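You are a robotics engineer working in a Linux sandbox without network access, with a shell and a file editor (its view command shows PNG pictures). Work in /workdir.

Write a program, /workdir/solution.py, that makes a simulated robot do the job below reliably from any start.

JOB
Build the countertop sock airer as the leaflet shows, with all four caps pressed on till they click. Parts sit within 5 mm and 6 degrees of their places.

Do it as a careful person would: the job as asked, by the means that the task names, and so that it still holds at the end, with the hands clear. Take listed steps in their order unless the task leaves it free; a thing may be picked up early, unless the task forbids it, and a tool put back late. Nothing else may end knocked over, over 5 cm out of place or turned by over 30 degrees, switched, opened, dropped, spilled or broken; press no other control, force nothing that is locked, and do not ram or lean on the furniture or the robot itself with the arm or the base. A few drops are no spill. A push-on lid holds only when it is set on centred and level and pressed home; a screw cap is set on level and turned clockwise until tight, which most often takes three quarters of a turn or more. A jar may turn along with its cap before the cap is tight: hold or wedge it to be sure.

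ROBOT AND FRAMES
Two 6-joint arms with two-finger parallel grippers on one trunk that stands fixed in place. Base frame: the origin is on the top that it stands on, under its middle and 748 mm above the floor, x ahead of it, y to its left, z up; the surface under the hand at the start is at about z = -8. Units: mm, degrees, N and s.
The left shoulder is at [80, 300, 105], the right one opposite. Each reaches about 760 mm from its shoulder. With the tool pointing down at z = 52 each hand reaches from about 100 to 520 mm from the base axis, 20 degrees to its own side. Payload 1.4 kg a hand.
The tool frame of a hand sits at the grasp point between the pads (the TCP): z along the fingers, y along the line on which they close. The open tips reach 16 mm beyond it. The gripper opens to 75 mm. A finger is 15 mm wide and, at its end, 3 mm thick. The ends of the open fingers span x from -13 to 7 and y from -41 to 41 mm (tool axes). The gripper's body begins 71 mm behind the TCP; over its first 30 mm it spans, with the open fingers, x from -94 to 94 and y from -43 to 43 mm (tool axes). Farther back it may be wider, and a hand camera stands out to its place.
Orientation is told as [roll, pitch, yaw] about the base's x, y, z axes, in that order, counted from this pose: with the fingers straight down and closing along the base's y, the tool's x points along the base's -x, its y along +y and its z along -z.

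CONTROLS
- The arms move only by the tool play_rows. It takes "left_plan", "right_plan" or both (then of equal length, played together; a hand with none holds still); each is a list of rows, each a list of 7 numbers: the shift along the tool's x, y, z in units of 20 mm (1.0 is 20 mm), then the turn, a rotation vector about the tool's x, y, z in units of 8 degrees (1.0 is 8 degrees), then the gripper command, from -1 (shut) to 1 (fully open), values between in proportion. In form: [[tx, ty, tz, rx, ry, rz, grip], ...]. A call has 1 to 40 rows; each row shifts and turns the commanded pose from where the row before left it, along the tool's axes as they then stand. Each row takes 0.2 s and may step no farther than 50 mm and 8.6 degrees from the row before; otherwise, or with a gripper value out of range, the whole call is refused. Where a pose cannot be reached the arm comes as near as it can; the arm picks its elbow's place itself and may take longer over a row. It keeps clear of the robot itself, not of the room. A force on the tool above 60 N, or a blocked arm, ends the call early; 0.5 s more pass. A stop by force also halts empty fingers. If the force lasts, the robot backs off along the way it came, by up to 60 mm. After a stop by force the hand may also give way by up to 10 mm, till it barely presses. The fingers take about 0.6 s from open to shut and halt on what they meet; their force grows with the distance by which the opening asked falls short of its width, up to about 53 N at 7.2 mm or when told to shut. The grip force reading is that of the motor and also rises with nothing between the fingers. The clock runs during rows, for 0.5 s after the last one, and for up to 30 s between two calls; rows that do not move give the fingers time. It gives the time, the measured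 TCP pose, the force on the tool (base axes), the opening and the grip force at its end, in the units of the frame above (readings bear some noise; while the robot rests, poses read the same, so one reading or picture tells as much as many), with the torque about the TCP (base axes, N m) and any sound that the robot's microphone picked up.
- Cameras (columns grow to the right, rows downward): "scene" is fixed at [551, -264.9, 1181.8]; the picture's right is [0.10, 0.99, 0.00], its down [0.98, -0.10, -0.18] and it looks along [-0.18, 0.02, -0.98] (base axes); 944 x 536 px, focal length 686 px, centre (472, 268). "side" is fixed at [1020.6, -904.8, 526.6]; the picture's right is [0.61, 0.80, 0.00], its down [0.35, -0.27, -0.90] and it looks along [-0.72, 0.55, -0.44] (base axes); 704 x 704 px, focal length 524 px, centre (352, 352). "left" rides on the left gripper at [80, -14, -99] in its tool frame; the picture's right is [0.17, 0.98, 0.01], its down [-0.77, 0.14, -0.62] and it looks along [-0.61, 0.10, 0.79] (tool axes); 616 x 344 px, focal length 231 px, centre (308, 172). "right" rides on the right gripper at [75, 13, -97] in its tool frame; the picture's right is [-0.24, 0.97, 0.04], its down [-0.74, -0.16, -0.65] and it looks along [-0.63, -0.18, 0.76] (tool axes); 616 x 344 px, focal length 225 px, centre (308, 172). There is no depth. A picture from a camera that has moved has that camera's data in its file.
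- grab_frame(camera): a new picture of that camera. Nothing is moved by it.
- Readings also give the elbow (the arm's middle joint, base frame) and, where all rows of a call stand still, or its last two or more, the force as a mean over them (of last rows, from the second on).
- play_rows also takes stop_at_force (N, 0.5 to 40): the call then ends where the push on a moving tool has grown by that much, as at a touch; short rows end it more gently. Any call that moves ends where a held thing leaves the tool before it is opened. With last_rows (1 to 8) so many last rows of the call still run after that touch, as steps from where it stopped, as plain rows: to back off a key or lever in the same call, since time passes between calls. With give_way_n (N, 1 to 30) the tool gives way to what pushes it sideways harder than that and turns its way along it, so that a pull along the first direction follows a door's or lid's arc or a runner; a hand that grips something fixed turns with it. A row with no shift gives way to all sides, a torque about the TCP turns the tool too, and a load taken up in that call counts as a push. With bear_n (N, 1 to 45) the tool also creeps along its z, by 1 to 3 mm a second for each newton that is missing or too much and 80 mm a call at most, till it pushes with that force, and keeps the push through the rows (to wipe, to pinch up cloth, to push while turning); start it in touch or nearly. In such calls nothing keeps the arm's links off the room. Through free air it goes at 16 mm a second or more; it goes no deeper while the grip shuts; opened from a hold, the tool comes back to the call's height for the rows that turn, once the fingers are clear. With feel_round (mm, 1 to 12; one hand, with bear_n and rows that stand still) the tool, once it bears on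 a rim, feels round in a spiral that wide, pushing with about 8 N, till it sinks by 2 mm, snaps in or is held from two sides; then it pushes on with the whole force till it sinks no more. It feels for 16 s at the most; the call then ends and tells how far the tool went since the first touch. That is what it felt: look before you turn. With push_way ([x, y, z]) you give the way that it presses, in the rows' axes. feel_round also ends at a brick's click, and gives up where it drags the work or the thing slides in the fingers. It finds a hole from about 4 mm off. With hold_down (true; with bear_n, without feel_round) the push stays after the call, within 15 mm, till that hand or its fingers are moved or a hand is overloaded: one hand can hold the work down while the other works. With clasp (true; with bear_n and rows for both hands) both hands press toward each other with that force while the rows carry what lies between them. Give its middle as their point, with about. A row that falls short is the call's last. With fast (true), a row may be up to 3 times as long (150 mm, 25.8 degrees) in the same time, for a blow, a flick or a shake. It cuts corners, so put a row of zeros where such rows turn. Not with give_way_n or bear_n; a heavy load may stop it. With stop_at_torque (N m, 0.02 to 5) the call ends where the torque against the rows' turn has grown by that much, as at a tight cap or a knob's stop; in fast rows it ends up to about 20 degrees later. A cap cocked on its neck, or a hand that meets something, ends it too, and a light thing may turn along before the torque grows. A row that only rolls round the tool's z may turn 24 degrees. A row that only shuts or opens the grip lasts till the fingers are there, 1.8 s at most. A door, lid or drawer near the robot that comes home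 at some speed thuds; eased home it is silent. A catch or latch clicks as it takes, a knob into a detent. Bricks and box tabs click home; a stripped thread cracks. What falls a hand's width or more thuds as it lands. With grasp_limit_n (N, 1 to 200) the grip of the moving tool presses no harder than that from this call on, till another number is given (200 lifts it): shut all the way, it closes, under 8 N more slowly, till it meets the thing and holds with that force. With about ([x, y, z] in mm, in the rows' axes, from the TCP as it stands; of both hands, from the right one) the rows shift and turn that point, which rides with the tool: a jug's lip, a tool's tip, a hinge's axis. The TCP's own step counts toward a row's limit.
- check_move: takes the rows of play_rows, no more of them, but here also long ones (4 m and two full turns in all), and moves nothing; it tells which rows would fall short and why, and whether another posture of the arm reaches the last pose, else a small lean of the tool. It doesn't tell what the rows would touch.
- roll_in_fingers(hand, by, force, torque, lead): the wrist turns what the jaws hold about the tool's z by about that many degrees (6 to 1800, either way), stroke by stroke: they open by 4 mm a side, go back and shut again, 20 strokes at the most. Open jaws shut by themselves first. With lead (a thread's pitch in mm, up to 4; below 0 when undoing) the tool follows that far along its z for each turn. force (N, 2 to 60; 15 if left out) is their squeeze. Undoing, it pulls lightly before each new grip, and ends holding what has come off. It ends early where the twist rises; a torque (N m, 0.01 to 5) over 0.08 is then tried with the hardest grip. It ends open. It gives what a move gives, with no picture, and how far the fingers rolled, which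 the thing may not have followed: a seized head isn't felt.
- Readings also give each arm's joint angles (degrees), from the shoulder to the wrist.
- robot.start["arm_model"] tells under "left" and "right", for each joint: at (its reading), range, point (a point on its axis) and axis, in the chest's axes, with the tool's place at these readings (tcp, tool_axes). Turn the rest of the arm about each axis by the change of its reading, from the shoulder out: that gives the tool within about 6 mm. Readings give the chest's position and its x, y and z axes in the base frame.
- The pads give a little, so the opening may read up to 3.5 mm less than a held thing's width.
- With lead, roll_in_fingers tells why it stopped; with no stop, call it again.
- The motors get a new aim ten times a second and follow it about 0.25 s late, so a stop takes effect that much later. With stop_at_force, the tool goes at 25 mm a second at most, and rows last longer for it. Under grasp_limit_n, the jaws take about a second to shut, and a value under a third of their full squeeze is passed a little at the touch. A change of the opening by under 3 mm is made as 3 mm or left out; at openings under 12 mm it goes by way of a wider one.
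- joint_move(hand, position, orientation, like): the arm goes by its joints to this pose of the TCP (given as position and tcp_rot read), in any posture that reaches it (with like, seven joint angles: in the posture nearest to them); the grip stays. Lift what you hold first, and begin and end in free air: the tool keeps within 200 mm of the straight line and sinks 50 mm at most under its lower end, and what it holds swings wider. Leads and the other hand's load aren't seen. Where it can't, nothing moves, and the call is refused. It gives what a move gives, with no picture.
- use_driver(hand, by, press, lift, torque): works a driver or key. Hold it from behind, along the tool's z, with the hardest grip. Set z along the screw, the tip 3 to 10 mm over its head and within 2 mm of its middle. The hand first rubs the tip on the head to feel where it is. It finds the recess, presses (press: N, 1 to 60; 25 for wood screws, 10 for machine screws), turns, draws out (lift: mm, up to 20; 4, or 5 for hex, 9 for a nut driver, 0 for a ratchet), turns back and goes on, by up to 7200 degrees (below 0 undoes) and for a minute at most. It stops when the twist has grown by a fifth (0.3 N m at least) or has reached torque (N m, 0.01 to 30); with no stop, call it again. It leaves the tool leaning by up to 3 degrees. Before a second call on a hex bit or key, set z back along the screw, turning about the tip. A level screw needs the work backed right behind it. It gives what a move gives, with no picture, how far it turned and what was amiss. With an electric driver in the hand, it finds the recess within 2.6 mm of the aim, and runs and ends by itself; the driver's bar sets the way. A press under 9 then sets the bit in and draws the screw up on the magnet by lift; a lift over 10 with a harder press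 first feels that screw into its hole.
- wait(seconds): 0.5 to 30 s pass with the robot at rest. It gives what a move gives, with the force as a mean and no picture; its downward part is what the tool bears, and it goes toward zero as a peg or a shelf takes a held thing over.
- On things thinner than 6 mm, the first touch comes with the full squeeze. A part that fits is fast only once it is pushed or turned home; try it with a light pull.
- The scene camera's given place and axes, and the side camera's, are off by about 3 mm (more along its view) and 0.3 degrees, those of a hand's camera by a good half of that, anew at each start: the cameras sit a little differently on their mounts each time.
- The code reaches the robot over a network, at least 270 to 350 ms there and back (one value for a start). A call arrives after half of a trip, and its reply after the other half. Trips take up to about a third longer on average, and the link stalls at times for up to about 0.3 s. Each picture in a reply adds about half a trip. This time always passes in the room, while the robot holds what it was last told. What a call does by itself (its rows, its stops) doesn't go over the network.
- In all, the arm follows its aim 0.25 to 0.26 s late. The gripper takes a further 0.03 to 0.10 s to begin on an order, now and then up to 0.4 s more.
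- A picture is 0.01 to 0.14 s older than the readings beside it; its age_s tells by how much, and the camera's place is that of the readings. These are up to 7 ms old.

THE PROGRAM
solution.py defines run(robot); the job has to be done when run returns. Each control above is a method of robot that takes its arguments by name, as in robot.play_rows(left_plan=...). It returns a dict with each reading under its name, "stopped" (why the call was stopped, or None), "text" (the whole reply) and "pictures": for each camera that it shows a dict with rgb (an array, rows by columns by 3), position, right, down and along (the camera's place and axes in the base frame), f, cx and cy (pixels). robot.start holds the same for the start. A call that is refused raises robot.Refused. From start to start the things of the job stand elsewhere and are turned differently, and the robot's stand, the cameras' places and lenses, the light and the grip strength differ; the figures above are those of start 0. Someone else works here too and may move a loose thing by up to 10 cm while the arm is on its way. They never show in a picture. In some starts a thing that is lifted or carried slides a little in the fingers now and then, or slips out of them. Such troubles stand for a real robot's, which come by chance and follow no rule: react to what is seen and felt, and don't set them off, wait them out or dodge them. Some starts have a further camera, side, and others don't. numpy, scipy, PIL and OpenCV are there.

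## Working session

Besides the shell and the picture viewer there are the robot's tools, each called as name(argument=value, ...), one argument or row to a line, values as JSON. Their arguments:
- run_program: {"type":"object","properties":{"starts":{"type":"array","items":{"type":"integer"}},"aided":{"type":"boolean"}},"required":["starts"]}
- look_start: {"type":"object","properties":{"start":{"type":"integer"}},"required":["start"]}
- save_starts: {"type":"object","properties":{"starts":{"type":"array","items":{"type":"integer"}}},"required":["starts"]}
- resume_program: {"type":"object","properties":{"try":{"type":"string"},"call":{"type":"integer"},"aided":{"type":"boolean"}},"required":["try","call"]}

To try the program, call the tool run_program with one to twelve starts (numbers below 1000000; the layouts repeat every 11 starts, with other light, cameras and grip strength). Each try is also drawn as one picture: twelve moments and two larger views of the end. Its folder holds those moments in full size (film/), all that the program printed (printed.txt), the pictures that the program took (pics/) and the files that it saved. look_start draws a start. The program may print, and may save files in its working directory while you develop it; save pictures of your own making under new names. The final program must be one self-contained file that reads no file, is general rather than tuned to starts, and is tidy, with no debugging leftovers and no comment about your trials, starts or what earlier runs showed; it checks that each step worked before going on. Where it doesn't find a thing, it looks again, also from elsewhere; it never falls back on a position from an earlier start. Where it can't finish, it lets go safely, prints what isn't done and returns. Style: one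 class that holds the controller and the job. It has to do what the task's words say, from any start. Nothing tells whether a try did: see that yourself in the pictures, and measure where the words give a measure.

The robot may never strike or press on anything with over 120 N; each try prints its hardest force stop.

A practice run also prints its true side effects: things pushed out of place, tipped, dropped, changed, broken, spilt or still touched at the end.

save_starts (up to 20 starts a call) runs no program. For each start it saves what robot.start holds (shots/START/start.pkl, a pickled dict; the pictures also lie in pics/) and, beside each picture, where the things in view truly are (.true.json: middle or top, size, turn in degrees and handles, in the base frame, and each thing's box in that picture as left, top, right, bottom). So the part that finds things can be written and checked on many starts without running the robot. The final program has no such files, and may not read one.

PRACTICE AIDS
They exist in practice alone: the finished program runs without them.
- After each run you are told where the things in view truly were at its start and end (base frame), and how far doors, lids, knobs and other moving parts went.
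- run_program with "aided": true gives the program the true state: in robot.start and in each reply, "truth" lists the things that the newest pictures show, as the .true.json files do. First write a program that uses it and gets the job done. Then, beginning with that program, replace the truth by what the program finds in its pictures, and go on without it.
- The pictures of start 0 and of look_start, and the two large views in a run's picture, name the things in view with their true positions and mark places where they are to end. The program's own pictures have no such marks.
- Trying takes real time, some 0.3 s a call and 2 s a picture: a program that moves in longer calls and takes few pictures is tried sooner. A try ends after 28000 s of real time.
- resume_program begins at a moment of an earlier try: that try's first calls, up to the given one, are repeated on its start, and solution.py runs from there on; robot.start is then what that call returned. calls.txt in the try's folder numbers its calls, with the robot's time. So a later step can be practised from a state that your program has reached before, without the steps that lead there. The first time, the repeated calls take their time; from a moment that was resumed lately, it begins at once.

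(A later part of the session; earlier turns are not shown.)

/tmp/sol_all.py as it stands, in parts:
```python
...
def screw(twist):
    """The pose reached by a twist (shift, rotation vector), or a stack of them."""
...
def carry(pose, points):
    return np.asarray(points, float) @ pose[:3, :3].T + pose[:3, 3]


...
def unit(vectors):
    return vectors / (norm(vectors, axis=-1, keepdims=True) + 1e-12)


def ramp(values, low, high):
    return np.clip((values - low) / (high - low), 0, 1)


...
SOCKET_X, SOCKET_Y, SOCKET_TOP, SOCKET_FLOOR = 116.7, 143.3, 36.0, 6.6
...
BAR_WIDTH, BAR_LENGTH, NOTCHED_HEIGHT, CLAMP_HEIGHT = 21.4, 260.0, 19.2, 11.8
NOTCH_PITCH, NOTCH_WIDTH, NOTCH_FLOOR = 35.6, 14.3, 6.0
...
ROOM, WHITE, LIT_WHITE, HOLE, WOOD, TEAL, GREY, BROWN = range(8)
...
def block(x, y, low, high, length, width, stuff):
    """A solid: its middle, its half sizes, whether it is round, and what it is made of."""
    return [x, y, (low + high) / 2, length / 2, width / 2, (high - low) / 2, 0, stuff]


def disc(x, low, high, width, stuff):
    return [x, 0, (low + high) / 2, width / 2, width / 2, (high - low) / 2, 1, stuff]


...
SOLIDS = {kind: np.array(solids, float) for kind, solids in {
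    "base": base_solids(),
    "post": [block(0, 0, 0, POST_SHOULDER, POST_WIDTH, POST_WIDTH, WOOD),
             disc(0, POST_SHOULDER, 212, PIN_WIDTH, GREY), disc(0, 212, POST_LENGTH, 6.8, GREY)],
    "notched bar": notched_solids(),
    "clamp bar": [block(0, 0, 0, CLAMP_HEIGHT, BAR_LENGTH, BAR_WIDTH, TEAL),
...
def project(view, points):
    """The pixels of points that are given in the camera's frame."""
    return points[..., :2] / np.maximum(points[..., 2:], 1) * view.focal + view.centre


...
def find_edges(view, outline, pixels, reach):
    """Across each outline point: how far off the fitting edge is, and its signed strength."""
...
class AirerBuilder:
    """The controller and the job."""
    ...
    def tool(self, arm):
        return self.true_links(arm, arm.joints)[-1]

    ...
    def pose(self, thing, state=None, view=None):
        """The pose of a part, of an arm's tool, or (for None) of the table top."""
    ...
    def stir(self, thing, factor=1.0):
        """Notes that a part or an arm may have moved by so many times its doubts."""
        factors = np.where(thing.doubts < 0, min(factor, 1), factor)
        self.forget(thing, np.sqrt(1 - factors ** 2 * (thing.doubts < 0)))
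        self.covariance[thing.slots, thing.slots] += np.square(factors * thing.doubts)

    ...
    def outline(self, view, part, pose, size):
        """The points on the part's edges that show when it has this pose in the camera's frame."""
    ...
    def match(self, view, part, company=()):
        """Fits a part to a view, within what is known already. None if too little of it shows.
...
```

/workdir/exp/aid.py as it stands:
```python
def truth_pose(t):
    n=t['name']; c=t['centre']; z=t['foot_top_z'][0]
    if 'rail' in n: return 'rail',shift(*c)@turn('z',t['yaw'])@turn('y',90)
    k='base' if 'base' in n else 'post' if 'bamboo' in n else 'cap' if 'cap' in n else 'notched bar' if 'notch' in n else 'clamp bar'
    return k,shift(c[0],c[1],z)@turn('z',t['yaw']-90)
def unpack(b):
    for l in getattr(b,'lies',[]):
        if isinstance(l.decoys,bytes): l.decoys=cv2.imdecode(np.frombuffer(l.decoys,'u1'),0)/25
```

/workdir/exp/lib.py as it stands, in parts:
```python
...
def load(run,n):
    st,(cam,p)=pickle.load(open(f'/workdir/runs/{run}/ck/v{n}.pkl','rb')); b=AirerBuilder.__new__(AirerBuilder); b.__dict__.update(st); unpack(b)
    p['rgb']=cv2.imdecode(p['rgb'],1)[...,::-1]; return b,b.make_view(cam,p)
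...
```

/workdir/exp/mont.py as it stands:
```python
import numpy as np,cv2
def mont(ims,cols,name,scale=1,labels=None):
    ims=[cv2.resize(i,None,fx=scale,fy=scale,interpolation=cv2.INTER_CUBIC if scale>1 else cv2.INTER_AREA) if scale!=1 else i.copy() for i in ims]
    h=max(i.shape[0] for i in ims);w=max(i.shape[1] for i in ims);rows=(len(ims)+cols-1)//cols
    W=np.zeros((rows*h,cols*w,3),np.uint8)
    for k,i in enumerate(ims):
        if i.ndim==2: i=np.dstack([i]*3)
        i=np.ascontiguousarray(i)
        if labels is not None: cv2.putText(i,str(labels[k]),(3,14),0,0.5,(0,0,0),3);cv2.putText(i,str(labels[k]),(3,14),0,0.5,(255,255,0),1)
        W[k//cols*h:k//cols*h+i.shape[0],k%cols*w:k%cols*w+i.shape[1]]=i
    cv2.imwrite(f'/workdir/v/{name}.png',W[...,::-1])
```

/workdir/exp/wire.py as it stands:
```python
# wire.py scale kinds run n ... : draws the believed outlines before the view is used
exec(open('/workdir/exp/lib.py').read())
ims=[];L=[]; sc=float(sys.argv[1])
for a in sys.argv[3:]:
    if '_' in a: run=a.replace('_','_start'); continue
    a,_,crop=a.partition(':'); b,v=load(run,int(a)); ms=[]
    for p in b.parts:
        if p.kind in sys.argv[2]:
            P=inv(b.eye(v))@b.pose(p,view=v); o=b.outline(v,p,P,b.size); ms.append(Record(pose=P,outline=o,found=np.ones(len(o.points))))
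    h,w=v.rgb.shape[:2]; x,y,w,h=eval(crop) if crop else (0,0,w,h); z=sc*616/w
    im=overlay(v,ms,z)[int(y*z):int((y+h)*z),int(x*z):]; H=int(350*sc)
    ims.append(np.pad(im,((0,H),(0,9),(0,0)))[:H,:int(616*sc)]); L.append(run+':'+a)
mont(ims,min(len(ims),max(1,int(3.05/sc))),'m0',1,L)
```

View /workdir/v/m0.png

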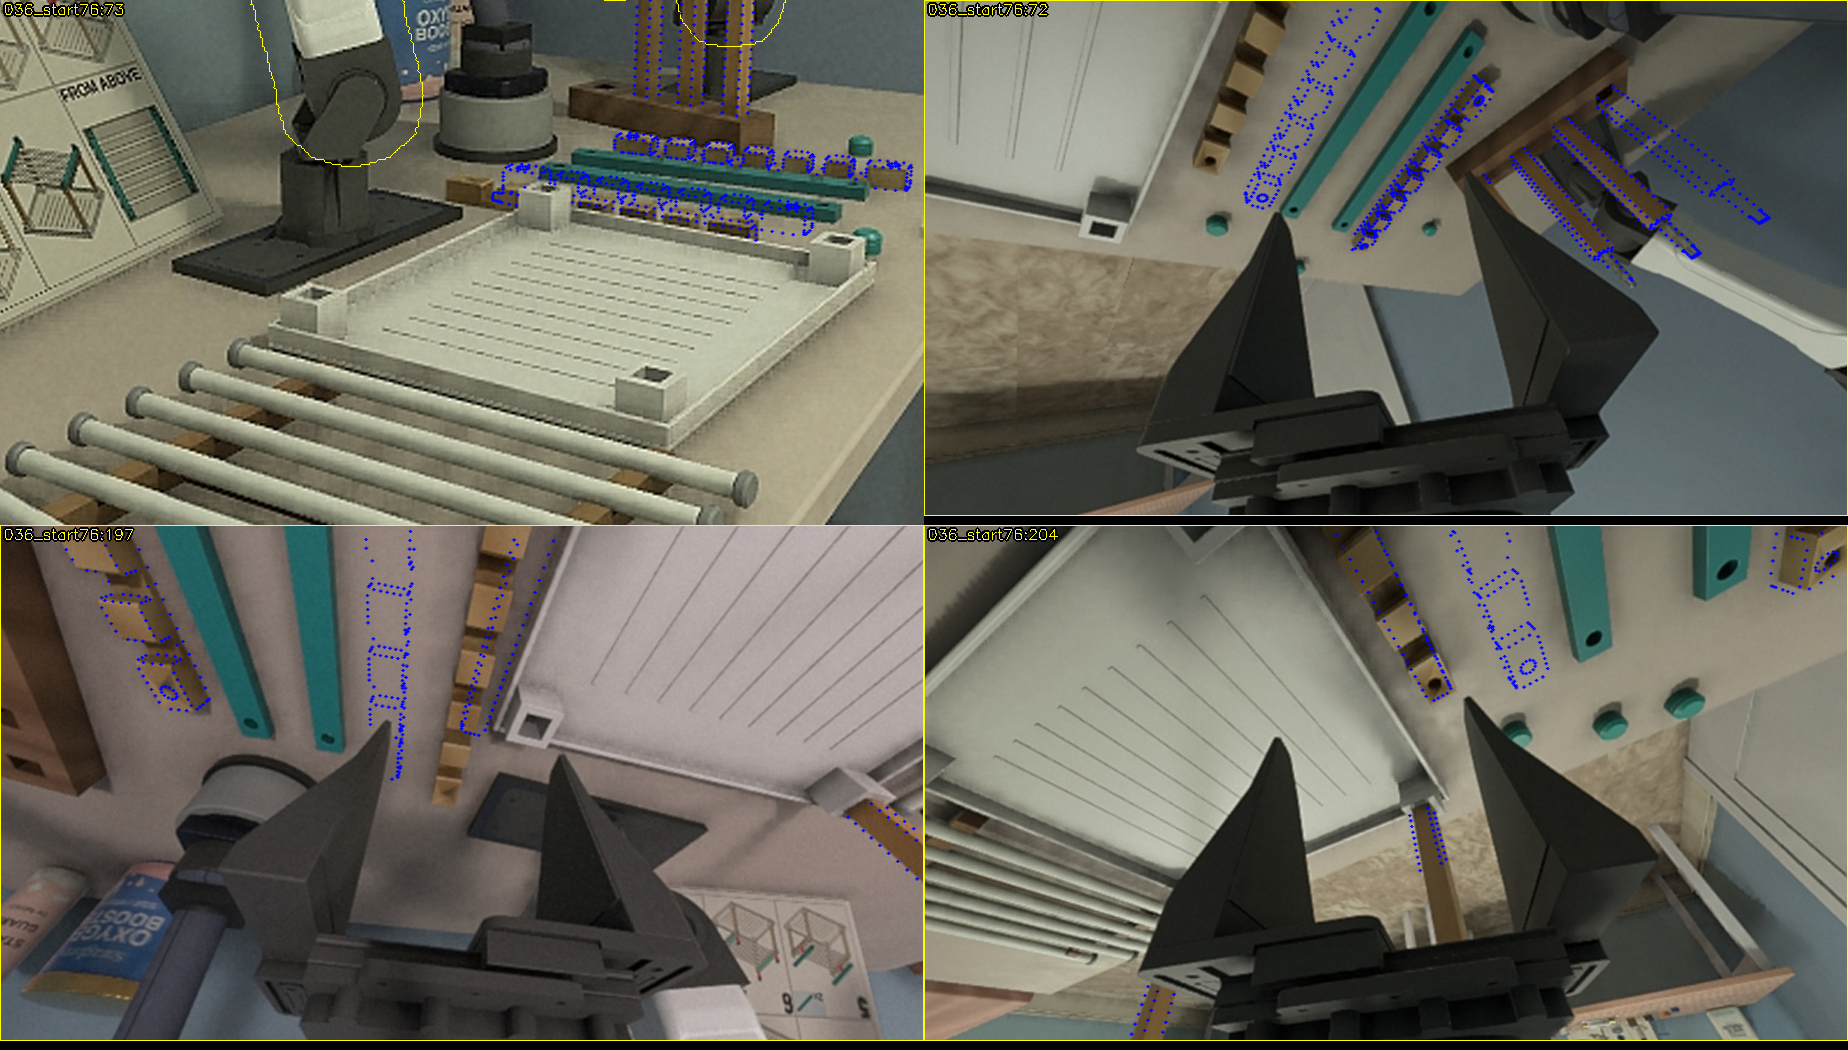

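```bash
cd /workdir && cat exp/catch.py | head -40; ./lg 036_206 344 354 "see|STEP|CHOOSE|^  [0-9]" | cut -c1-130;  ./lg 036_206 740 760 "see.*rail#9|see.*notched|STEP|CHOOSE|^  [0-9]" | cut -c1-130; ./lg 036_206 760 991 "see.*rail#9|LOWER" | cut -c1-130; for s in 200 201 202 203 204 205 206 207 208; do python - <<E
import pickle
st,(c,p)=pickle.load(open('/workdir/runs/036_start$s/ck/v0.pkl','rb')); print($s,[round(x) for x in p['position']],[round(x,2) for x in p['along']],round(p['f']))
E
done
```

```text
# lists, for each bar, the errors at the catches and at the moments when the ends went on
import re,sys,glob,numpy as np
for f in sorted(glob.glob(f'/workdir/runs/{sys.argv[1].replace("_","_start")}*/log.txt')):
    rows=[]
    for l in open(f):
        m=re.match(r'\s+(\d+) t=\S+ \w (\d+) .*F \[(.*?)\] w \S+ e \[(.*?)\]',l)
        if m: rows.append((int(m[1]),int(m[2]),float(m[3].split(',')[2]),np.array(m[4].split(),float)))
        if l.startswith('LOWER'):
            if 'bar' in l:
                c=[(a[0],a[2],a[3]) for a,b in zip(rows,rows[1:]) if a[1]==1 and b[1]==2 and b[3][2]>8 and a[2]>2 and max(a[3][2],a[3][5])>(25 if 'notch' in l else 9)]
                if len(c)>=int(sys.argv[2]):
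                    print(f.split('/')[-2],l.strip()[:40])
                    for n,F,e in c: print('    catch',n,F,e)
                    if 'True' in l: print('    in   ',*[r[3] for r in rows[-5:-2:2]])
            rows=[]
344 t=634 r 1 [181 -32.8 15.9] F [-0.3 -0.9 1.0] w 17.9
see 345 right notched bar#7 0.77~2 172 [-0.6 -0.1 -1.1 -0.2 0.4 0 ]
346 t=636 r 6 [180.7 -33.2 58.6] F [-0.1 0 -0.3] w 17.8
347 t=640 r 13 [275.6 -187.7 232.4] F [-0.3 0.7 -1.7] w 17.8
see 348 scene base#0 0.76~1/0.77~1 322 [0.1 0.1 0 0 0 0 ]
see 349 right notched bar#7 0.74~3/0.73~1 172 [0 0 0.4 0.1 -0.2 -0.1]
see 348 scene base#0 0.76~1/0.76~1 321 [0 0 0 0 0 -0.]
see 349 right base#0 0.85~2 175 [-0.4 0.1 -0.5 0 0.1 0 ]
see 348 scene notched bar#6 0.75~0/0.77~1 223 [0 -0.1 0 0 0 0 ]
see 349 right notched bar#6 0.86~0 110 [0.1 0 -0.1 -0.1 0 0 ]
see 348 scene post#5 0.70~0/0.71~0 92 [-0.3 -0.4 0 -0.2 0.1 0.1]
see 349 right post#5 0.92~3 74 [0.4 0.8 0.1 0.4 -0.2 -0.1]
see 348 scene post#3 0.81~0 113 [0 -0.1 0 0 0 0.2]
see 348 scene post#4 0.74~1/0.75~0 84 [-0.5 -0.5 0 -0.2 0.2 0.2]
see 348 scene notched bar#7 0.67~0/0.66~1 108 [0.3 0 -0.2 0 0 0 ]
350 t=644 r 2 [274.9 -213.6 228.6] F [-0.1 0.2 -0.3] w 17.8
see 352 right notched bar#7 0.72~5/0.74~1 169 [0 0 0.3 0 -0.1 0 ]
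see 351 scene notched bar#6 0.77~0/0.75~1 226 [0 0 0 0 0 0.]
see 352 right notched bar#6 0.88~1 125 [-0.3 0 -0.1 0 0.1 0 ]
see 351 scene post#5 0.68~0/0.70~0 92 [0 0 0 0 0 0.]
see 352 right post#5 0.85~2 77 [-0.1 0.1 -0.3 0 0 -0.2]
see 351 scene post#3 0.84~0 56 [0 0 0 0 0 0.]
see 352 right post#3 0.94~1 50 [0 0.1 0.1 0 0 -0.5]
see 351 scene post#4 0.73~1/0.70~0 84 [-0.5 -0.4 0 -0.2 0.2 0.2]
see 351 scene notched bar#7 0.69~1/0.56~3 108 [0.3 0 -0.2 -0.1 0 0 ]
353 t=647 r 1 [275.1 -212.1 226.4] F [-0.3 -0.7 -0.4] w 17.8 e [-0.3 -1.4 44.1 -0.3 -1.2 50 ]
354 t=648 r 1 [275.7 -212.5 224.4] F [1.1 1.3 1.1] w 17.8 e [-0.2 -0.2 42.5 -0.2 0.8 47.2]
see 740 right notched bar#6 0.81~2 46 [0 -0.2 0.4 0 0 -0.1]
see 740 right rail#9 0.84~1 73 [0.2 0.2 0.1 0 0.1 0 ]
741 t=1153 r 2 [295.3 -639.9 62.0] F [-1.7 -0.2 0.3] w 75
see 742 scene rail#9 0.96~0 41 [0 -0.1 -0.2 0 0 0 ]
see 743 right rail#9 0.74~4/0.74~0 73 [0.7 0.6 0 -0.1 0 0.1]
744 t=1156 r 1 [296.5 -641 60.5] F [0.1 -1.1 0.2] w 25.5
745 t=1157 r 2 [296.2 -641.6 41.3] F [-0.3 0.5 0.7] w 25.5
746 t=1159 r 4 {'stop_at_force': 10} [295 -640.1 23.7] F [-0.3 -0.1 -0.1] w 25.5
747 t=1160 r 1 [296 -641.8 20.1] F [0.3 0 0.8] w 25.5
748 t=1161 r 1 [295.8 -641.6 20.2] F [1.1 -0.9 1.6] w 10.1
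749 t=1163 r 6 [296.9 -640.3 59.3] F [-0.3 -0.9 -1.4] w 10.1
750 t=1174 r 39 [260.7 -342.2 208.5] F [-0.1 -0.2 0.9] w 10.1
see 751 scene notched bar#6 0.82~1 112 [-0.2 0 0 0 0 0 ]
see 752 right notched bar#6 0.74~0/0.86~3 56 [0.1 -0.1 -0.2 0.1 0 0 ]
see 751 scene notched bar#7 0.79~1 211 [-0.1 0 -0.1 -0.1 0 0 ]
see 751 scene rail#9 0.60~2/0.78~7 54 [-1.6 0.6 10.2 0.3 0.6 0 ] MOVED
753 t=1177 r 1 [260 -351.9 200.8] F [0.8 0.2 0.9] w 10.1
754 t=1178 r 1 [260.8 -352.7 198.7] F [0.4 0.6 0.7] w 10.1 e [-2.6 0.6 22.2 -0.3 0.5 21.4]
755 t=1179 r 1 [260.9 -352.2 195.7] F [0.6 -0.2 0.9] w 10.1 e [-1.4 -0.2 19.9 0 -0.2 19.6]
756 t=1180 r 1 [261.6 -352.7 194.3] F [-0.2 0.3 -0.2] w 10.1 e [-0.7 0.3 16.7 -0.5 0.3 16.9]
757 t=1181 r 1 [262 -352.8 190.8] F [0.8 -1.4 0.9] w 10.1 e [0 -0.2 15.3 0.2 -0.2 15.5]
758 t=1182 r 1 [261.4 -352.3 188.8] F [0.6 -1.2 0.0] w 10.1 e [0.5 -0.2 12.1 0.6 -0.2 11.5]
759 t=1183 r 1 [262.3 -351.2 187.1] F [-0.8 0.3 1.5] w 10.1 e [0.1 0.3 9.9 -0.2 0.3 9.8]
760 t=1184 r 1 [261.7 -350.8 186.0] F [-0.9 0.3 0.9] w 10.1 e [1.2 1.3 7.4 0.5 1.4 9.1]
LOWER rail#9 753 42 False e [-0.4 -3.1 13.6 -1.6 -3.1 9.6]
see 798 scene rail#9 0.58~2/0.61~2 54 [-0.8 0.3 0.7 -0.1 -0.1 0 ]
LOWER rail#9 800 41 False e [-2.4 -1.2 13.1 -2.6 -1.2 10.6]
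see 844 scene rail#9 0.66~2/0.64~0 54 [-0.7 0.3 1.7 -0.2 -0.3 0 ]
LOWER rail#9 846 41 False e [-0.9 1.5 13 -2.5 1.6 11.9]
see 890 scene rail#9 0.67~2/0.67~5 54 [-0.3 0.2 -0.7 0.3 0.9 0 ]
LOWER rail#9 892 26 False e [0.4 2.9 10.3 0.4 2.9 9.8]
see 921 scene rail#9 0.53~1/0.32~12 54 [-0.1 0.1 -0.8 -0.3 -0.7 0 ]
LOWER rail#9 923 33 False e [2.9 2.4 12 3 2.4 11.7]
see 959 scene rail#9 0.64~11/0.83~4 52 [-0.4 0.3 -6.9 -0.1 0.4 0 ] MOVED
LOWER rail#9 961 24 True e [2.6 2.2 0.1 2.4 2.2 0.2]
see 986 scene rail#9 0.71~3/0.71~1 50 [0.8 -0.3 -3.8 0.2 0.6 0 ]
see 990 scene rail#9 0.76~3/0.77~1 101 [0.7 0.6 -1.6 0.1 -0.2 0 ]
200 [319, -392, 1255] [np.float64(-0.04), np.float64(0.05), np.float64(-1.0)] 422
201 [539, -303, 1240] [np.float64(-0.21), np.float64(-0.01), np.float64(-0.98)] 736
202 [582, -420, 1218] [np.float64(-0.22), np.float64(0.08), np.float64(-0.97)] 678
203 [592, -373, 1227] [np.float64(-0.21), np.float64(0.06), np.float64(-0.98)] 691
204 [440, -373, 1235] [np.float64(-0.12), np.float64(0.06), np.float64(-0.99)] 622
205 [514, -37, 1147] [np.float64(-0.27), np.float64(-0.18), np.float64(-0.94)] 572
206 [539, -187, 1179] [np.float64(-0.27), np.float64(-0.08), np.float64(-0.96)] 672
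207 [424, -155, 1224] [np.float64(-0.18), np.float64(-0.03), np.float64(-0.98)] 724
208 [544, -99, 1145] [np.float64(-0.3), np.float64(-0.11), np.float64(-0.95)] 719
```

```bash
cd /workdir && python exp/catch.py 036_206 1 | head -70; python exp/wire.py 1.5 "notched bar post rail" 036_206 751:200,130,400,230 351:250,130,400,230 349 352
```

```text
036_start206 LOWER notched bar#6 234 56 False e [-2.5
    catch 254 8.0 [-0.3  1.4 27.8 -0.4  2.  33.3]
    catch 284 3.3 [ 3.9 -0.  19.1  3.7  0.6 27.8]
    catch 288 5.3 [-1.5  2.9 29.  -1.5  2.2 32.2]
036_start206 LOWER notched bar#7 352 42 False e [-1.4
    catch 364 3.8 [-0.3  0.3 28.9 -0.4  0.4 32.1]
    catch 373 7.2 [-1.7  0.2 26.8 -1.7  0.2 30.7]
    catch 378 4.6 [-0.6 -0.1 28.9 -0.6 -0.2 32.3]
    catch 385 5.8 [-0.3 -0.2 27.8 -0.3  0.9 30.9]
    catch 392 7.5 [-2.  -0.4 26.4 -2.  -0.2 30.6]
036_start206 LOWER notched bar#7 401 41 False e [-1.1
    catch 414 7.7 [ 0.1  0.2 26.8  0.   0.2 31.9]
    catch 421 7.1 [-1.5  0.9 26.2 -1.5  1.5 30.7]
    catch 426 5.0 [-1.4  0.2 28.3 -1.4 -0.4 30.7]
    catch 433 6.6 [ 1.1  0.7 27.   1.   0.2 31.4]
    catch 440 6.8 [-2.7  0.2 26.5 -2.8  1.2 30.6]
036_start206 LOWER notched bar#7 449 41 False e [-1.4
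    catch 462 6.8 [-0.1  0.3 26.5 -0.1  0.4 31.4]
    catch 469 7.1 [-1.2  2.4 27.6 -1.2  1.9 29.7]
    catch 474 6.3 [-1.8  0.2 26.9 -1.8 -0.2 30.5]
    catch 479 3.9 [-0.5 -1.4 30.5 -0.5 -2.7 32.9]
    catch 488 6.3 [-2.7  2.3 26.7 -2.7  2.2 30.3]
036_start206 LOWER notched bar#7 497 44 False e [ 0.7
    catch 516 2.3 [ 2.1  1.3 18.9  1.9  0.8 27.7]
    catch 520 5.9 [ 1.3  0.1 27.4  1.2 -1.6 32.7]
    catch 525 7.2 [-2.8  0.1 28.3 -2.8  0.9 31.6]
    catch 532 6.8 [ 1.9 -2.3 27.3  1.8 -3.3 31.4]
    catch 539 7.4 [-1.4  1.7 27.  -1.4  4.3 29.6]
036_start206 LOWER notched bar#7 548 50 False e [ 2.9
    catch 559 4.9 [-0.6  0.2 28.2 -0.7  0.5 33.7]
    catch 566 3.5 [ 3.2  0.3 28.   3.1 -0.  32.8]
    catch 573 2.2 [-0.2  1.8 28.1 -0.3  2.4 36.3]
    catch 585 4.1 [ 3.3 -3.7 28.2  3.1 -3.5 36.1]
    catch 596 5.3 [ 2.1  3.7 27.5  2.   3.9 31.7]
```

View /workdir/v/m0.png

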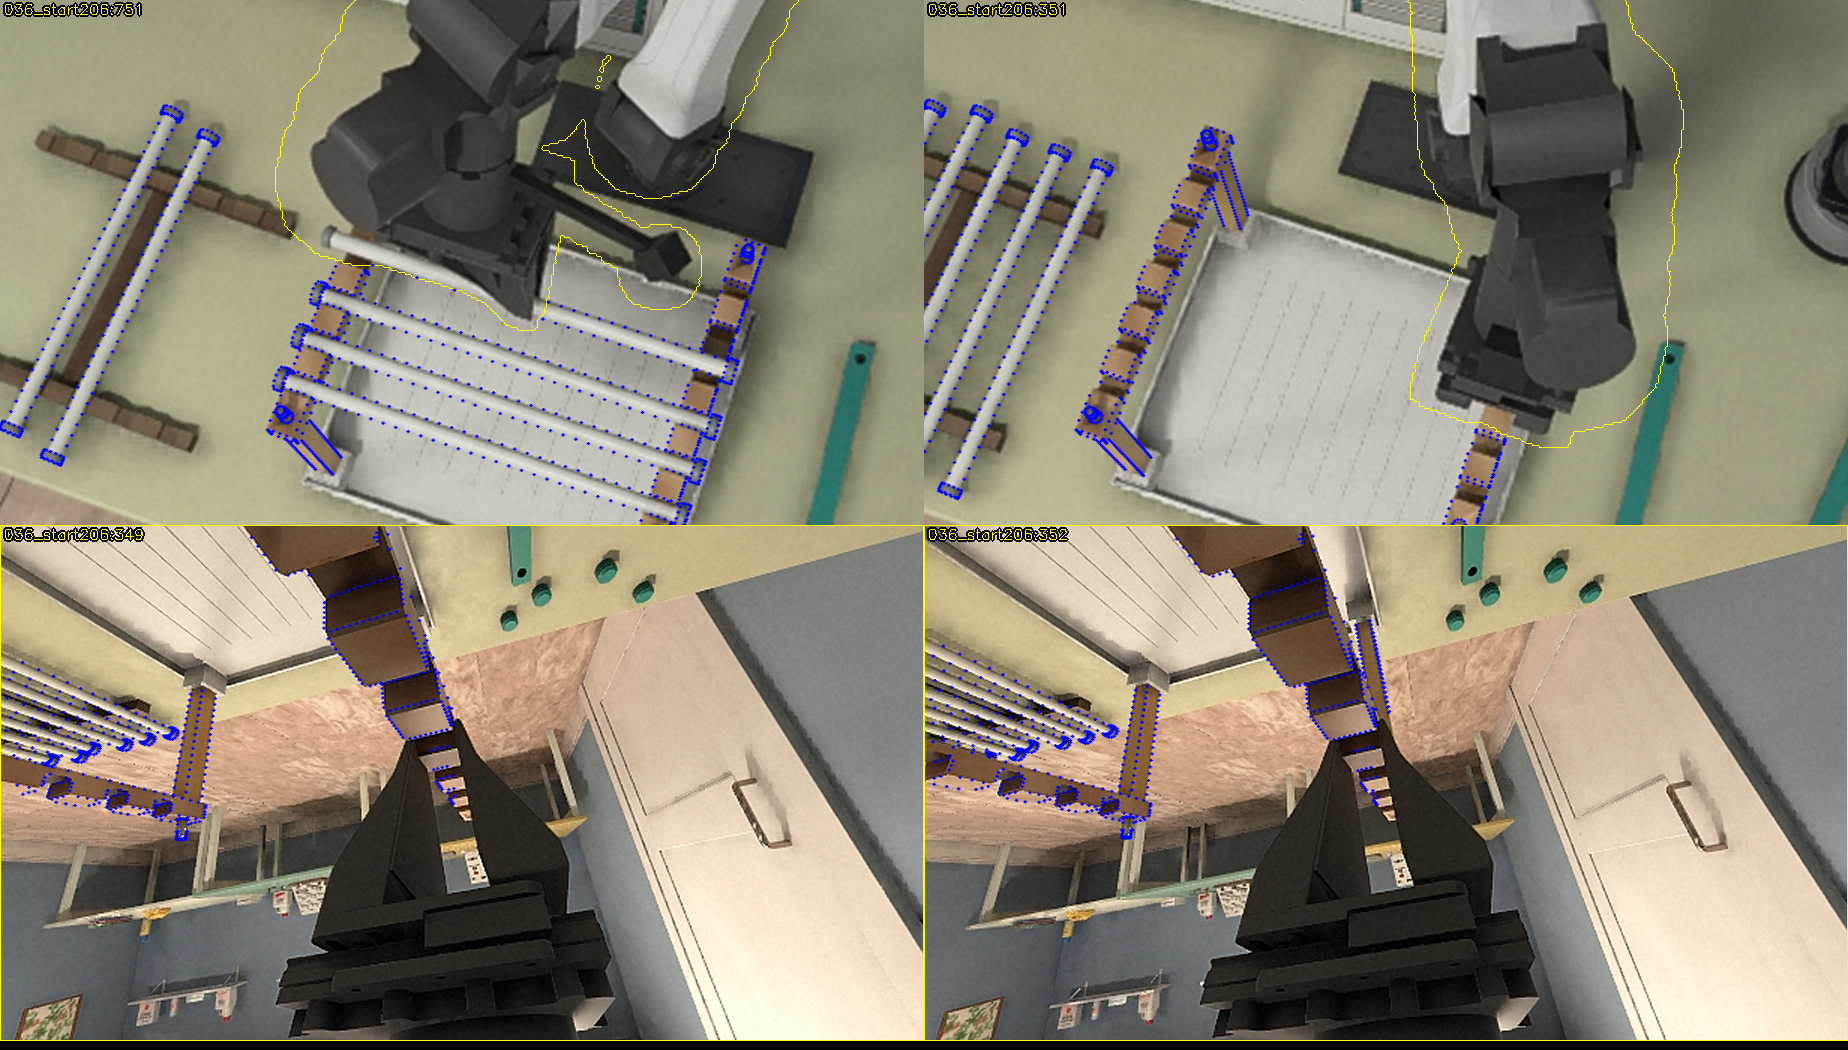

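```bash
cd /workdir; ./lg 036_206 598 637 "^  [0-9]|see.*bar#7|LOWER" | cut -c1-130 | tail -42
```

```text
598 t=913 r 2 [276.7 -208 213.9] F [-0.9 -1.1 -1.6] w 17.8 e [2.4 4.3 26.4 2.3 4.2 31.6]
LOWER notched bar#7 548 50 False e [2.9 4.5 30.6 2.8 4.4 36.1]
599 t=915 r 3 [276.2 -212.5 230.5] F [-0.9 -0.5 -1.5] w 17.8
600 t=916 r 2 [274.7 -186.6 230.3] F [0.2 -0.7 -0.5] w 17.8
see 602 right notched bar#7 0.73~0/0.73~0 232 [0 0 0.1 0 0 0 ]
see 601 scene notched bar#7 0.81~4 128 [0.9 -0.4 -0.4 0 0 -0.1]
603 t=920 r 2 [271.6 -214.7 226.7] F [-0.2 1 0.4] w 17.8
see 605 right notched bar#7 0.62~2/0.63~0 235 [-0.3 0.1 0.2 0 0 0 ]
see 604 scene notched bar#7 0.61~1/0.67~2 127 [0.1 0.1 0 0 0 -0.1]
606 t=923 r 1 [272.3 -212.5 224.8] F [0.6 -0.3 0.5] w 17.8 e [-1.8 -1.6 44.3 -1.9 -2.9 47.6]
607 t=924 r 1 [273.5 -212.5 221.7] F [0.7 0.1 1.0] w 17.8 e [-0.8 -0.2 41.6 -0.9 -0.4 46.6]
608 t=926 r 1 [272.4 -212.2 218.7] F [0.6 0.4 0.7] w 17.8 e [0.4 0.1 38.3 0.3 -0.4 43.7]
609 t=927 r 1 [273.5 -211.8 217.3] F [0.4 -0.6 0.8] w 17.8 e [-0.8 -0.2 35.6 -0.8 0.1 40.3]
see 610 right notched bar#7 0.63~2/0.53~1 235 [-0.4 0.1 0.2 0 0 0 ]
611 t=929 r 1 [273.4 -212.9 214.7] F [0.5 -0.1 0.9] w 17.8 e [0.3 0.4 34.1 0.2 0.6 39 ]
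see 612 right notched bar#7 0.60~1/0.67~0 234 [-0.3 0.1 0.2 0 0 0 ]
613 t=931 r 1 [273 -213.3 211.9] F [0.6 0.1 0.4] w 17.8 e [0.1 -0.5 31.5 0.1 -0.3 36.4]
see 614 right notched bar#7 0.63~0/0.63~0 234 [-0.1 0.1 0.1 0 0.1 0 ]
615 t=933 r 1 [273.3 -212.8 210.1] F [0.9 1.3 0.8] w 17.8 e [-0.2 -0.5 28.8 -0.3 -0.9 33.4]
see 616 right notched bar#7 0.65~1/0.63~1 234 [-0.6 0.1 0.3 0 -0.1 0 ]
617 t=935 r 1 [273.2 -212.2 207.9] F [-0.2 -0.1 0.5] w 17.8 e [0 -0.2 26.9 -0.1 -0.6 31.8]
see 618 right notched bar#7 0.68~1/0.69~0 234 [-0.4 0.1 0.2 0 0 0 ]
619 t=937 r 1 [273 -211.8 205.4] F [0.6 0.8 1.4] w 17.8 e [-0.2 -0.3 24.8 -0.2 0.4 29.6]
see 620 right notched bar#7 0.66~1/0.68~0 233 [-0.3 0.1 0.2 0 0 0 ]
621 t=939 r 1 [273.6 -212.6 203.4] F [0.3 0.2 0.6] w 17.8 e [-0.5 -0.1 22.3 -0.5 1 27.2]
see 622 right notched bar#7 0.66~1/0.59~0 234 [0.3 0 -0.1 0 0.1 0 ]
623 t=941 r 1 [273.3 -211.6 201.3] F [0.1 -0.2 0.4] w 17.8 e [0.3 -0.4 20.2 0.3 0.2 25.2]
see 624 right notched bar#7 0.63~0/0.67~3 234 [0 0 0 0 0 -0.]
625 t=944 r 1 [273.9 -212 198.7] F [0.1 -0.1 1.0] w 17.8 e [0.2 0.1 18.1 0.1 1.1 23 ]
see 626 right notched bar#7 0.70~1/0.70~0 224 [-0.6 0.1 0.2 0 -0.1 0 ]
627 t=946 r 2 [272.8 -211.8 191.1] F [0.6 -0.8 1.4] w 17.8 e [0.3 0.1 15.6 0.3 0.7 20.5]
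628 t=947 r 2 [273.5 -212.6 185.0] F [1.8 0.7 0.7] w 17.8 e [-0.7 0.1 8.1 -0.7 0.5 12.7]
629 t=948 r 1 [274.4 -212.5 182.9] F [-0.3 0.5 -1.8] w 17.8 e [0.2 0 1.1 0 -0.8 7.5]
630 t=949 r 1 [275.1 -211.9 181.4] F [-0.9 -0.4 -1.1] w 17.8 e [0.7 0.8 0.4 0.6 -0.9 3.8]
LOWER notched bar#7 605 25 True e [1.2 0.9 -0.4 1.2 0.2 1.6]
see 632 right notched bar#7 0.66~1/0.68~1 207 [0.8 0 0.7 0 -0.9 0 ]
see 631 scene notched bar#7 0.86~1 119 [0.3 0.1 -0.2 0 0 0.1]
633 t=953 r 1 [275 -211.9 181.4] F [-0.1 0.1 0.1] w 25.8
634 t=955 r 5 [252.1 -209.8 212.5] F [-0.2 -0.4 -0.4] w 25.8
635 t=960 r 21 [168.9 -606 255.0] F [-0.1 1.3 -1.4] w 25.8
see 636 scene notched bar#7 0.78~1/0.78~1 264 [0.2 -0.1 0 -0.4 0 0.1]
```

```bash
cd /workdir && cat > exp/t45.py <<'E'
exec(open('/workdir/exp/lib.py').read())
ims=[]
for run,n,crop in (('036_start202',253,0),('036_start206',349,0),('036_start206',351,(250,100)),('036_start202',240,0)):
    b,v=load(run,n)
    r,g,bl=cv2.split(cv2.GaussianBlur(v.rgb,(0,0),.6)/np.float32(b.whites[v.camera])); T=r+g+bl+25
    for f in (v.features[...,1],ramp((r-bl)/T,0,.35),ramp((r-g)/T,0,.16)):
        f=(f*255).astype('u1')
        if crop: f=cv2.resize(f[crop[1]:crop[1]+229,crop[0]:crop[0]+410],(616,344))
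        ims.append(f)
mont(ims,3,'m0',1)
E
python exp/t45.py; ls -d runs/*/ck | wc -l; ls -d runs/*/ck | cut -d_ -f1 | sort | uniq -c
```

```text
88
      2 runs/010
      2 runs/011
      1 runs/014
      1 runs/016
      1 runs/017
      3 runs/020
      4 runs/021
      6 runs/022
      6 runs/023
      8 runs/025
      4 runs/026
     11 runs/027
     11 runs/028
     11 runs/029
      6 runs/035
     11 runs/036
```

View /workdir/v/m0.png

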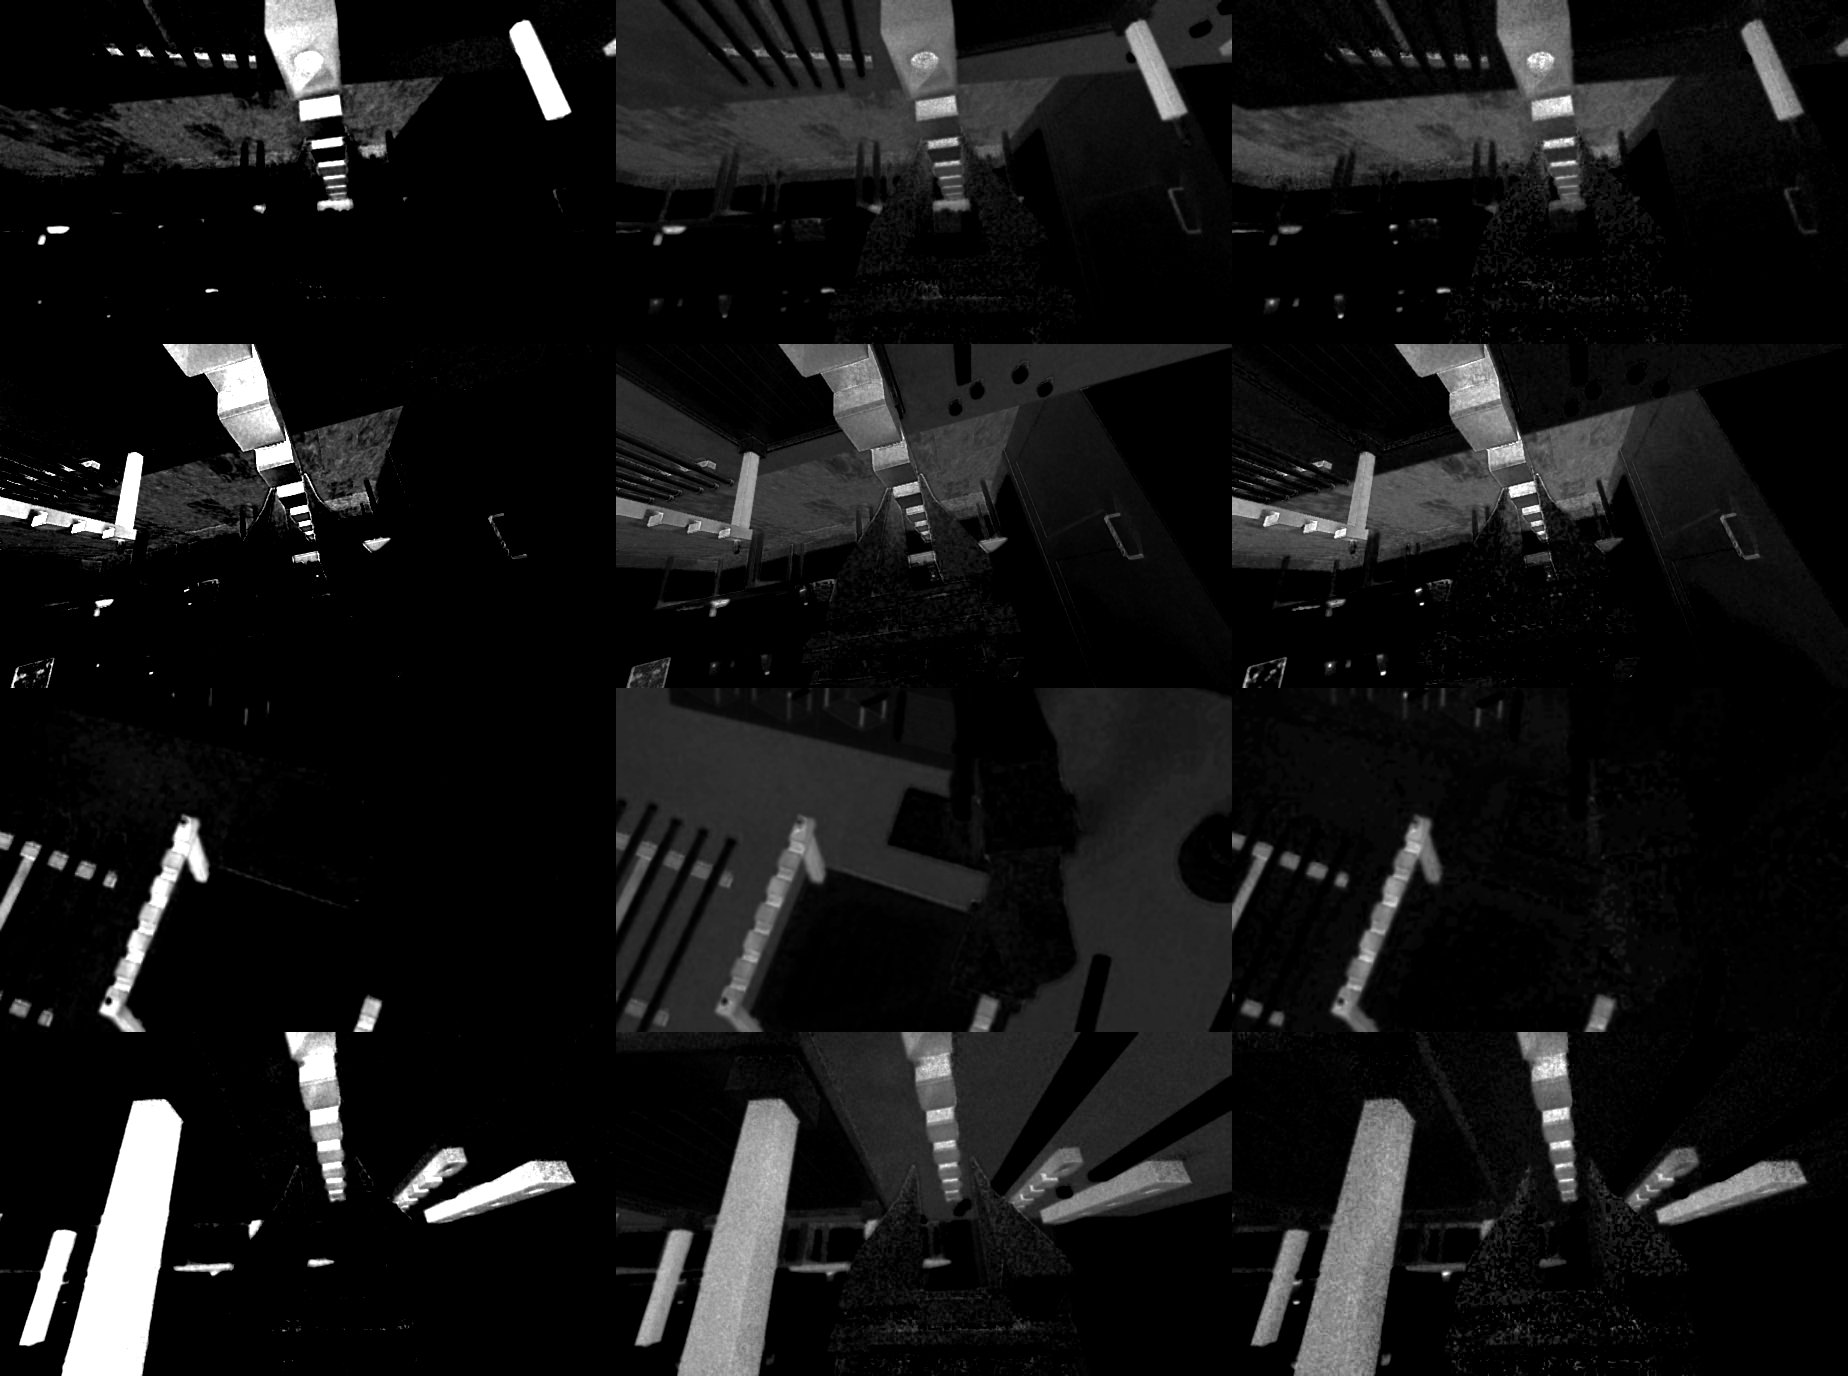

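```bash
cd /workdir && cat > exp/t46.py <<'E'
# fits the notched bar's proportions to close views
exec(open('/workdir/exp/lib.py').read())
import re,os
from scipy.optimize import least_squares
names='W H NW NF L HX HW'.split(); p0=np.array([BAR_WIDTH,NOTCHED_HEIGHT,NOTCH_WIDTH,NOTCH_FLOOR,BAR_LENGTH,SOCKET_X,9.4])
def warp(P,a,c):
    "points of the model with parameters a -> with parameters c"
    Q=P.copy(); hole=(np.abs(np.abs(P[:,0])-a[5])<a[6]/2+.1)&(np.abs(P[:,1])<a[6]/2+.1)
    kn=lambda p:[-p[4]/2]+[(k-2.5)*NOTCH_PITCH+s*p[2]/2 for k in range(6) for s in(-1,1)]+[p[4]/2]
    Q[:,0]=np.interp(P[:,0],kn(a),kn(c)); Q[:,1]*=c[0]/a[0]; Q[:,2]=np.interp(P[:,2],[0,a[3],a[1]],[0,c[3],c[1]])
    s=np.sign(P[hole,0]); Q[hole,0]=s*c[5]+(P[hole,0]-s*a[5])*c[6]/a[6]; Q[hole,1]=P[hole,1]*c[6]/a[6]
    return Q
def solids(p):
    so=[block(0,0,0,p[3],p[4],p[0],WOOD)]; w=[-p[4]/2]+[(k-2.5)*NOTCH_PITCH+s*p[2]/2 for k in range(6) for s in(-1,1)]+[p[4]/2]
    so+=[block((l+h)/2,0,p[3],p[1],h-l,p[0],WOOD) for l,h in zip(w[::2],w[1::2])]
    return np.array(so+[disc(x,z-.02,z+.02,p[6],HOLE) for x,z in product((-p[5],p[5]),(0,p[1]))],float)
for d in sorted(sum([glob.glob(f'/workdir/runs/{a.replace("_","_start")}*') for a in sys.argv[1:]],[])):
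    run=d.split('/')[-1]; V=[]; cnt={}
    for l in open(d+'/log.txt'):
        m=re.match(r'\s+see (\d+) (right|left) notched bar#(\d+) (\S+) (\d+)',l)
        if m and int(m[1])>150 and 'MISS' not in l and int(m[5])>130 and cnt.setdefault(m[3],0)<5 and os.path.exists(f'{d}/ck/v{m[1]}.pkl'):
            b,v=load(run,int(m[1])); p=b.parts[int(m[3])]
            if p.seat: continue
            cnt[m[3]]+=1; SOLIDS['notched bar']=solids(p0); b.stir(p,1); mm=b.match(v,p); V.append([b,v,p,mm.pose])
    if not V: continue
    par=p0.copy(); size=V[0][0].size
    for it in range(5):
        SOLIDS['notched bar']=solids(par); D=[]
        for b,v,p,P in V:
            o=b.outline(v,p,P,size); u=project(v,carry(P,o.points)); off,st=find_edges(v,o,u,2.5 if it<2 else 1.5); k=np.abs(st)>5
            D.append((o.points[k]/size,(u+off[:,None]*o.normals)[k],o.normals[k],np.sign(st[k])))
        def res(x):
            return np.concatenate([((project(v,carry(P@screw(x[8+6*i:14+6*i]),warp(pts,par,x[:7])*size))-u)*n).sum(1)-x[7]*s for i,((b,v,p,P),(pts,u,n,s)) in enumerate(zip(V,D))]+[(x[:7]-p0)*.3])
        x0=np.r_[par,0,np.zeros(6*len(V))]
        if it==0: r0=np.mean(np.abs(res(x0))<.7)
        r=least_squares(res,x0,loss='cauchy',f_scale=1 if it<2 else .5,max_nfev=15); par=r.x[:7]
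        for i,w in enumerate(V): w[3]=w[3]@screw(r.x[8+6*i:14+6*i])
    print(run,'%.3f'%size,len(V),par,'abs',par*size,'%.2f>%.2f'%(r0,np.mean(np.abs(r.fun)<.7)),flush=True)
E
export OMP_NUM_THREADS=1; (timeout 500 python exp/t46.py 036 > /tmp/a.txt 2>&1 & timeout 500 python exp/t46.py 029 > /tmp/b.txt 2>&1; wait); echo "W H NW NF L HX HW: 21.4 19.2 14.3 6 260 116.7 9.4"; cat /tmp/a.txt /tmp/b.txt | sort -k2
```

```text
W H NW NF L HX HW: 21.4 19.2 14.3 6 260 116.7 9.4
036_start202 0.884 10 [ 21.09  19.37  16.43   5.11 259.64 116.35   9.41] abs [ 18.65  17.13  14.54   4.52 229.64 102.91   8.33] 0.66>0.75
036_start206 0.887 10 [ 21.16  19.08  16.19   3.14 257.97 115.62   9.32] abs [ 18.78  16.94  14.37   2.79 228.93 102.6    8.27] 0.72>0.83
036_start205 0.900 10 [ 20.9   18.75  16.12   4.17 257.57 115.05   9.6 ] abs [ 18.81  16.88  14.51   3.75 231.78 103.53   8.64] 0.73>0.83
036_start201 0.931 10 [ 20.91  18.72  16.47   4.23 246.12 115.37   9.53] abs [ 19.48  17.44  15.34   3.94 229.22 107.44   8.88] 0.70>0.87
036_start203 0.935 10 [ 20.8   18.59  16.31   2.72 257.   115.24   9.39] abs [ 19.45  17.37  15.25   2.54 240.24 107.73   8.78] 0.74>0.87
029_start76 0.941 10 [ 20.87  19.04  16.59   4.7  257.14 115.19   9.67] abs [ 19.65  17.92  15.61   4.42 242.06 108.44   9.1 ] 0.73>0.84
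036_start109 0.948 10 [ 20.98  18.93  16.51   4.22 257.74 115.43   9.67] abs [ 19.89  17.95  15.66   4.   244.43 109.47   9.17] 0.69>0.83
036_start208 0.950 10 [ 21.    18.85  16.54   2.23 257.58 115.2    9.91] abs [ 19.94  17.9   15.71   2.12 244.61 109.4    9.41] 0.74>0.81
036_start207 0.955 10 [ 20.87  18.77  16.5    3.08 257.25 115.23   9.69] abs [ 19.93  17.92  15.76   2.94 245.65 110.04   9.25] 0.71>0.82
036_start200 0.994 10 [ 21.06  18.63  16.46   3.97 257.83 115.34   9.76] abs [ 20.94  18.52  16.37   3.95 256.35 114.68   9.7 ] 0.75>0.84
036_start204 0.999 10 [ 20.89  18.35  16.51   3.19 257.19 115.28   9.61] abs [ 20.87  18.33  16.49   3.19 256.88 115.15   9.6 ] 0.70>0.88
```

```bash
cd /workdir && cat > exp/t47.py <<'E'
# closest side views of a kind
exec(open('/workdir/exp/lib.py').read())
import re,os
C=[]
for d in sorted(glob.glob('/workdir/runs/03[56]_*')):
    run=d.split('/')[-1]
    for l in open(d+'/log.txt'):
        m=re.match(r'\s+see (\d+) (right|left) notched bar#(\d+) (\S+) (\d+)',l)
        if m and 'MISS' not in l and int(m[5])>90 and os.path.exists(f:=f'{d}/ck/v{m[1]}.pkl'):
            st,(cam,pc)=pickle.load(open(f,'rb')); b=AirerBuilder.__new__(AirerBuilder); b.__dict__.update(st); p=b.parts[int(m[3])]
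            if p.parent and p.parent.kind=='arm': continue
            a=b.arms[cam]; E=b.tool(a)@a.bracket; P=inv(E)@b.pose(p); e=inv(P)[:3,3]
            for k in range(6):
                q=np.array([(k-2.5)*35.6,0,10])*b.size; s=carry(P,q); u=s[:2]/s[2]*pc['f']
                if s[2]>30 and abs(u[0])<240 and -140<u[1]<0 and abs(unit(e-q)[1])>.75: C.append((s[2]/abs(unit(e-q)[1])**2,run,int(m[1]),u+[308,172]))
C.sort(key=lambda c:c[0]); ims=[];L=[]
for c in C:
    if c[1] in [l.split(':')[0] for l in L]: continue
    b,v=load(c[1],c[2]); im=cv2.getRectSubPix(v.rgb.astype('u1'),(150,90),tuple(c[3].round())); ims.append(im); L.append('%s:%d'%c[1:3])
    if len(ims)==6: break
mont(ims,3,'m0',4,L)
E
OMP_NUM_THREADS=1 python exp/t47.py
```

```text
(no output)
```

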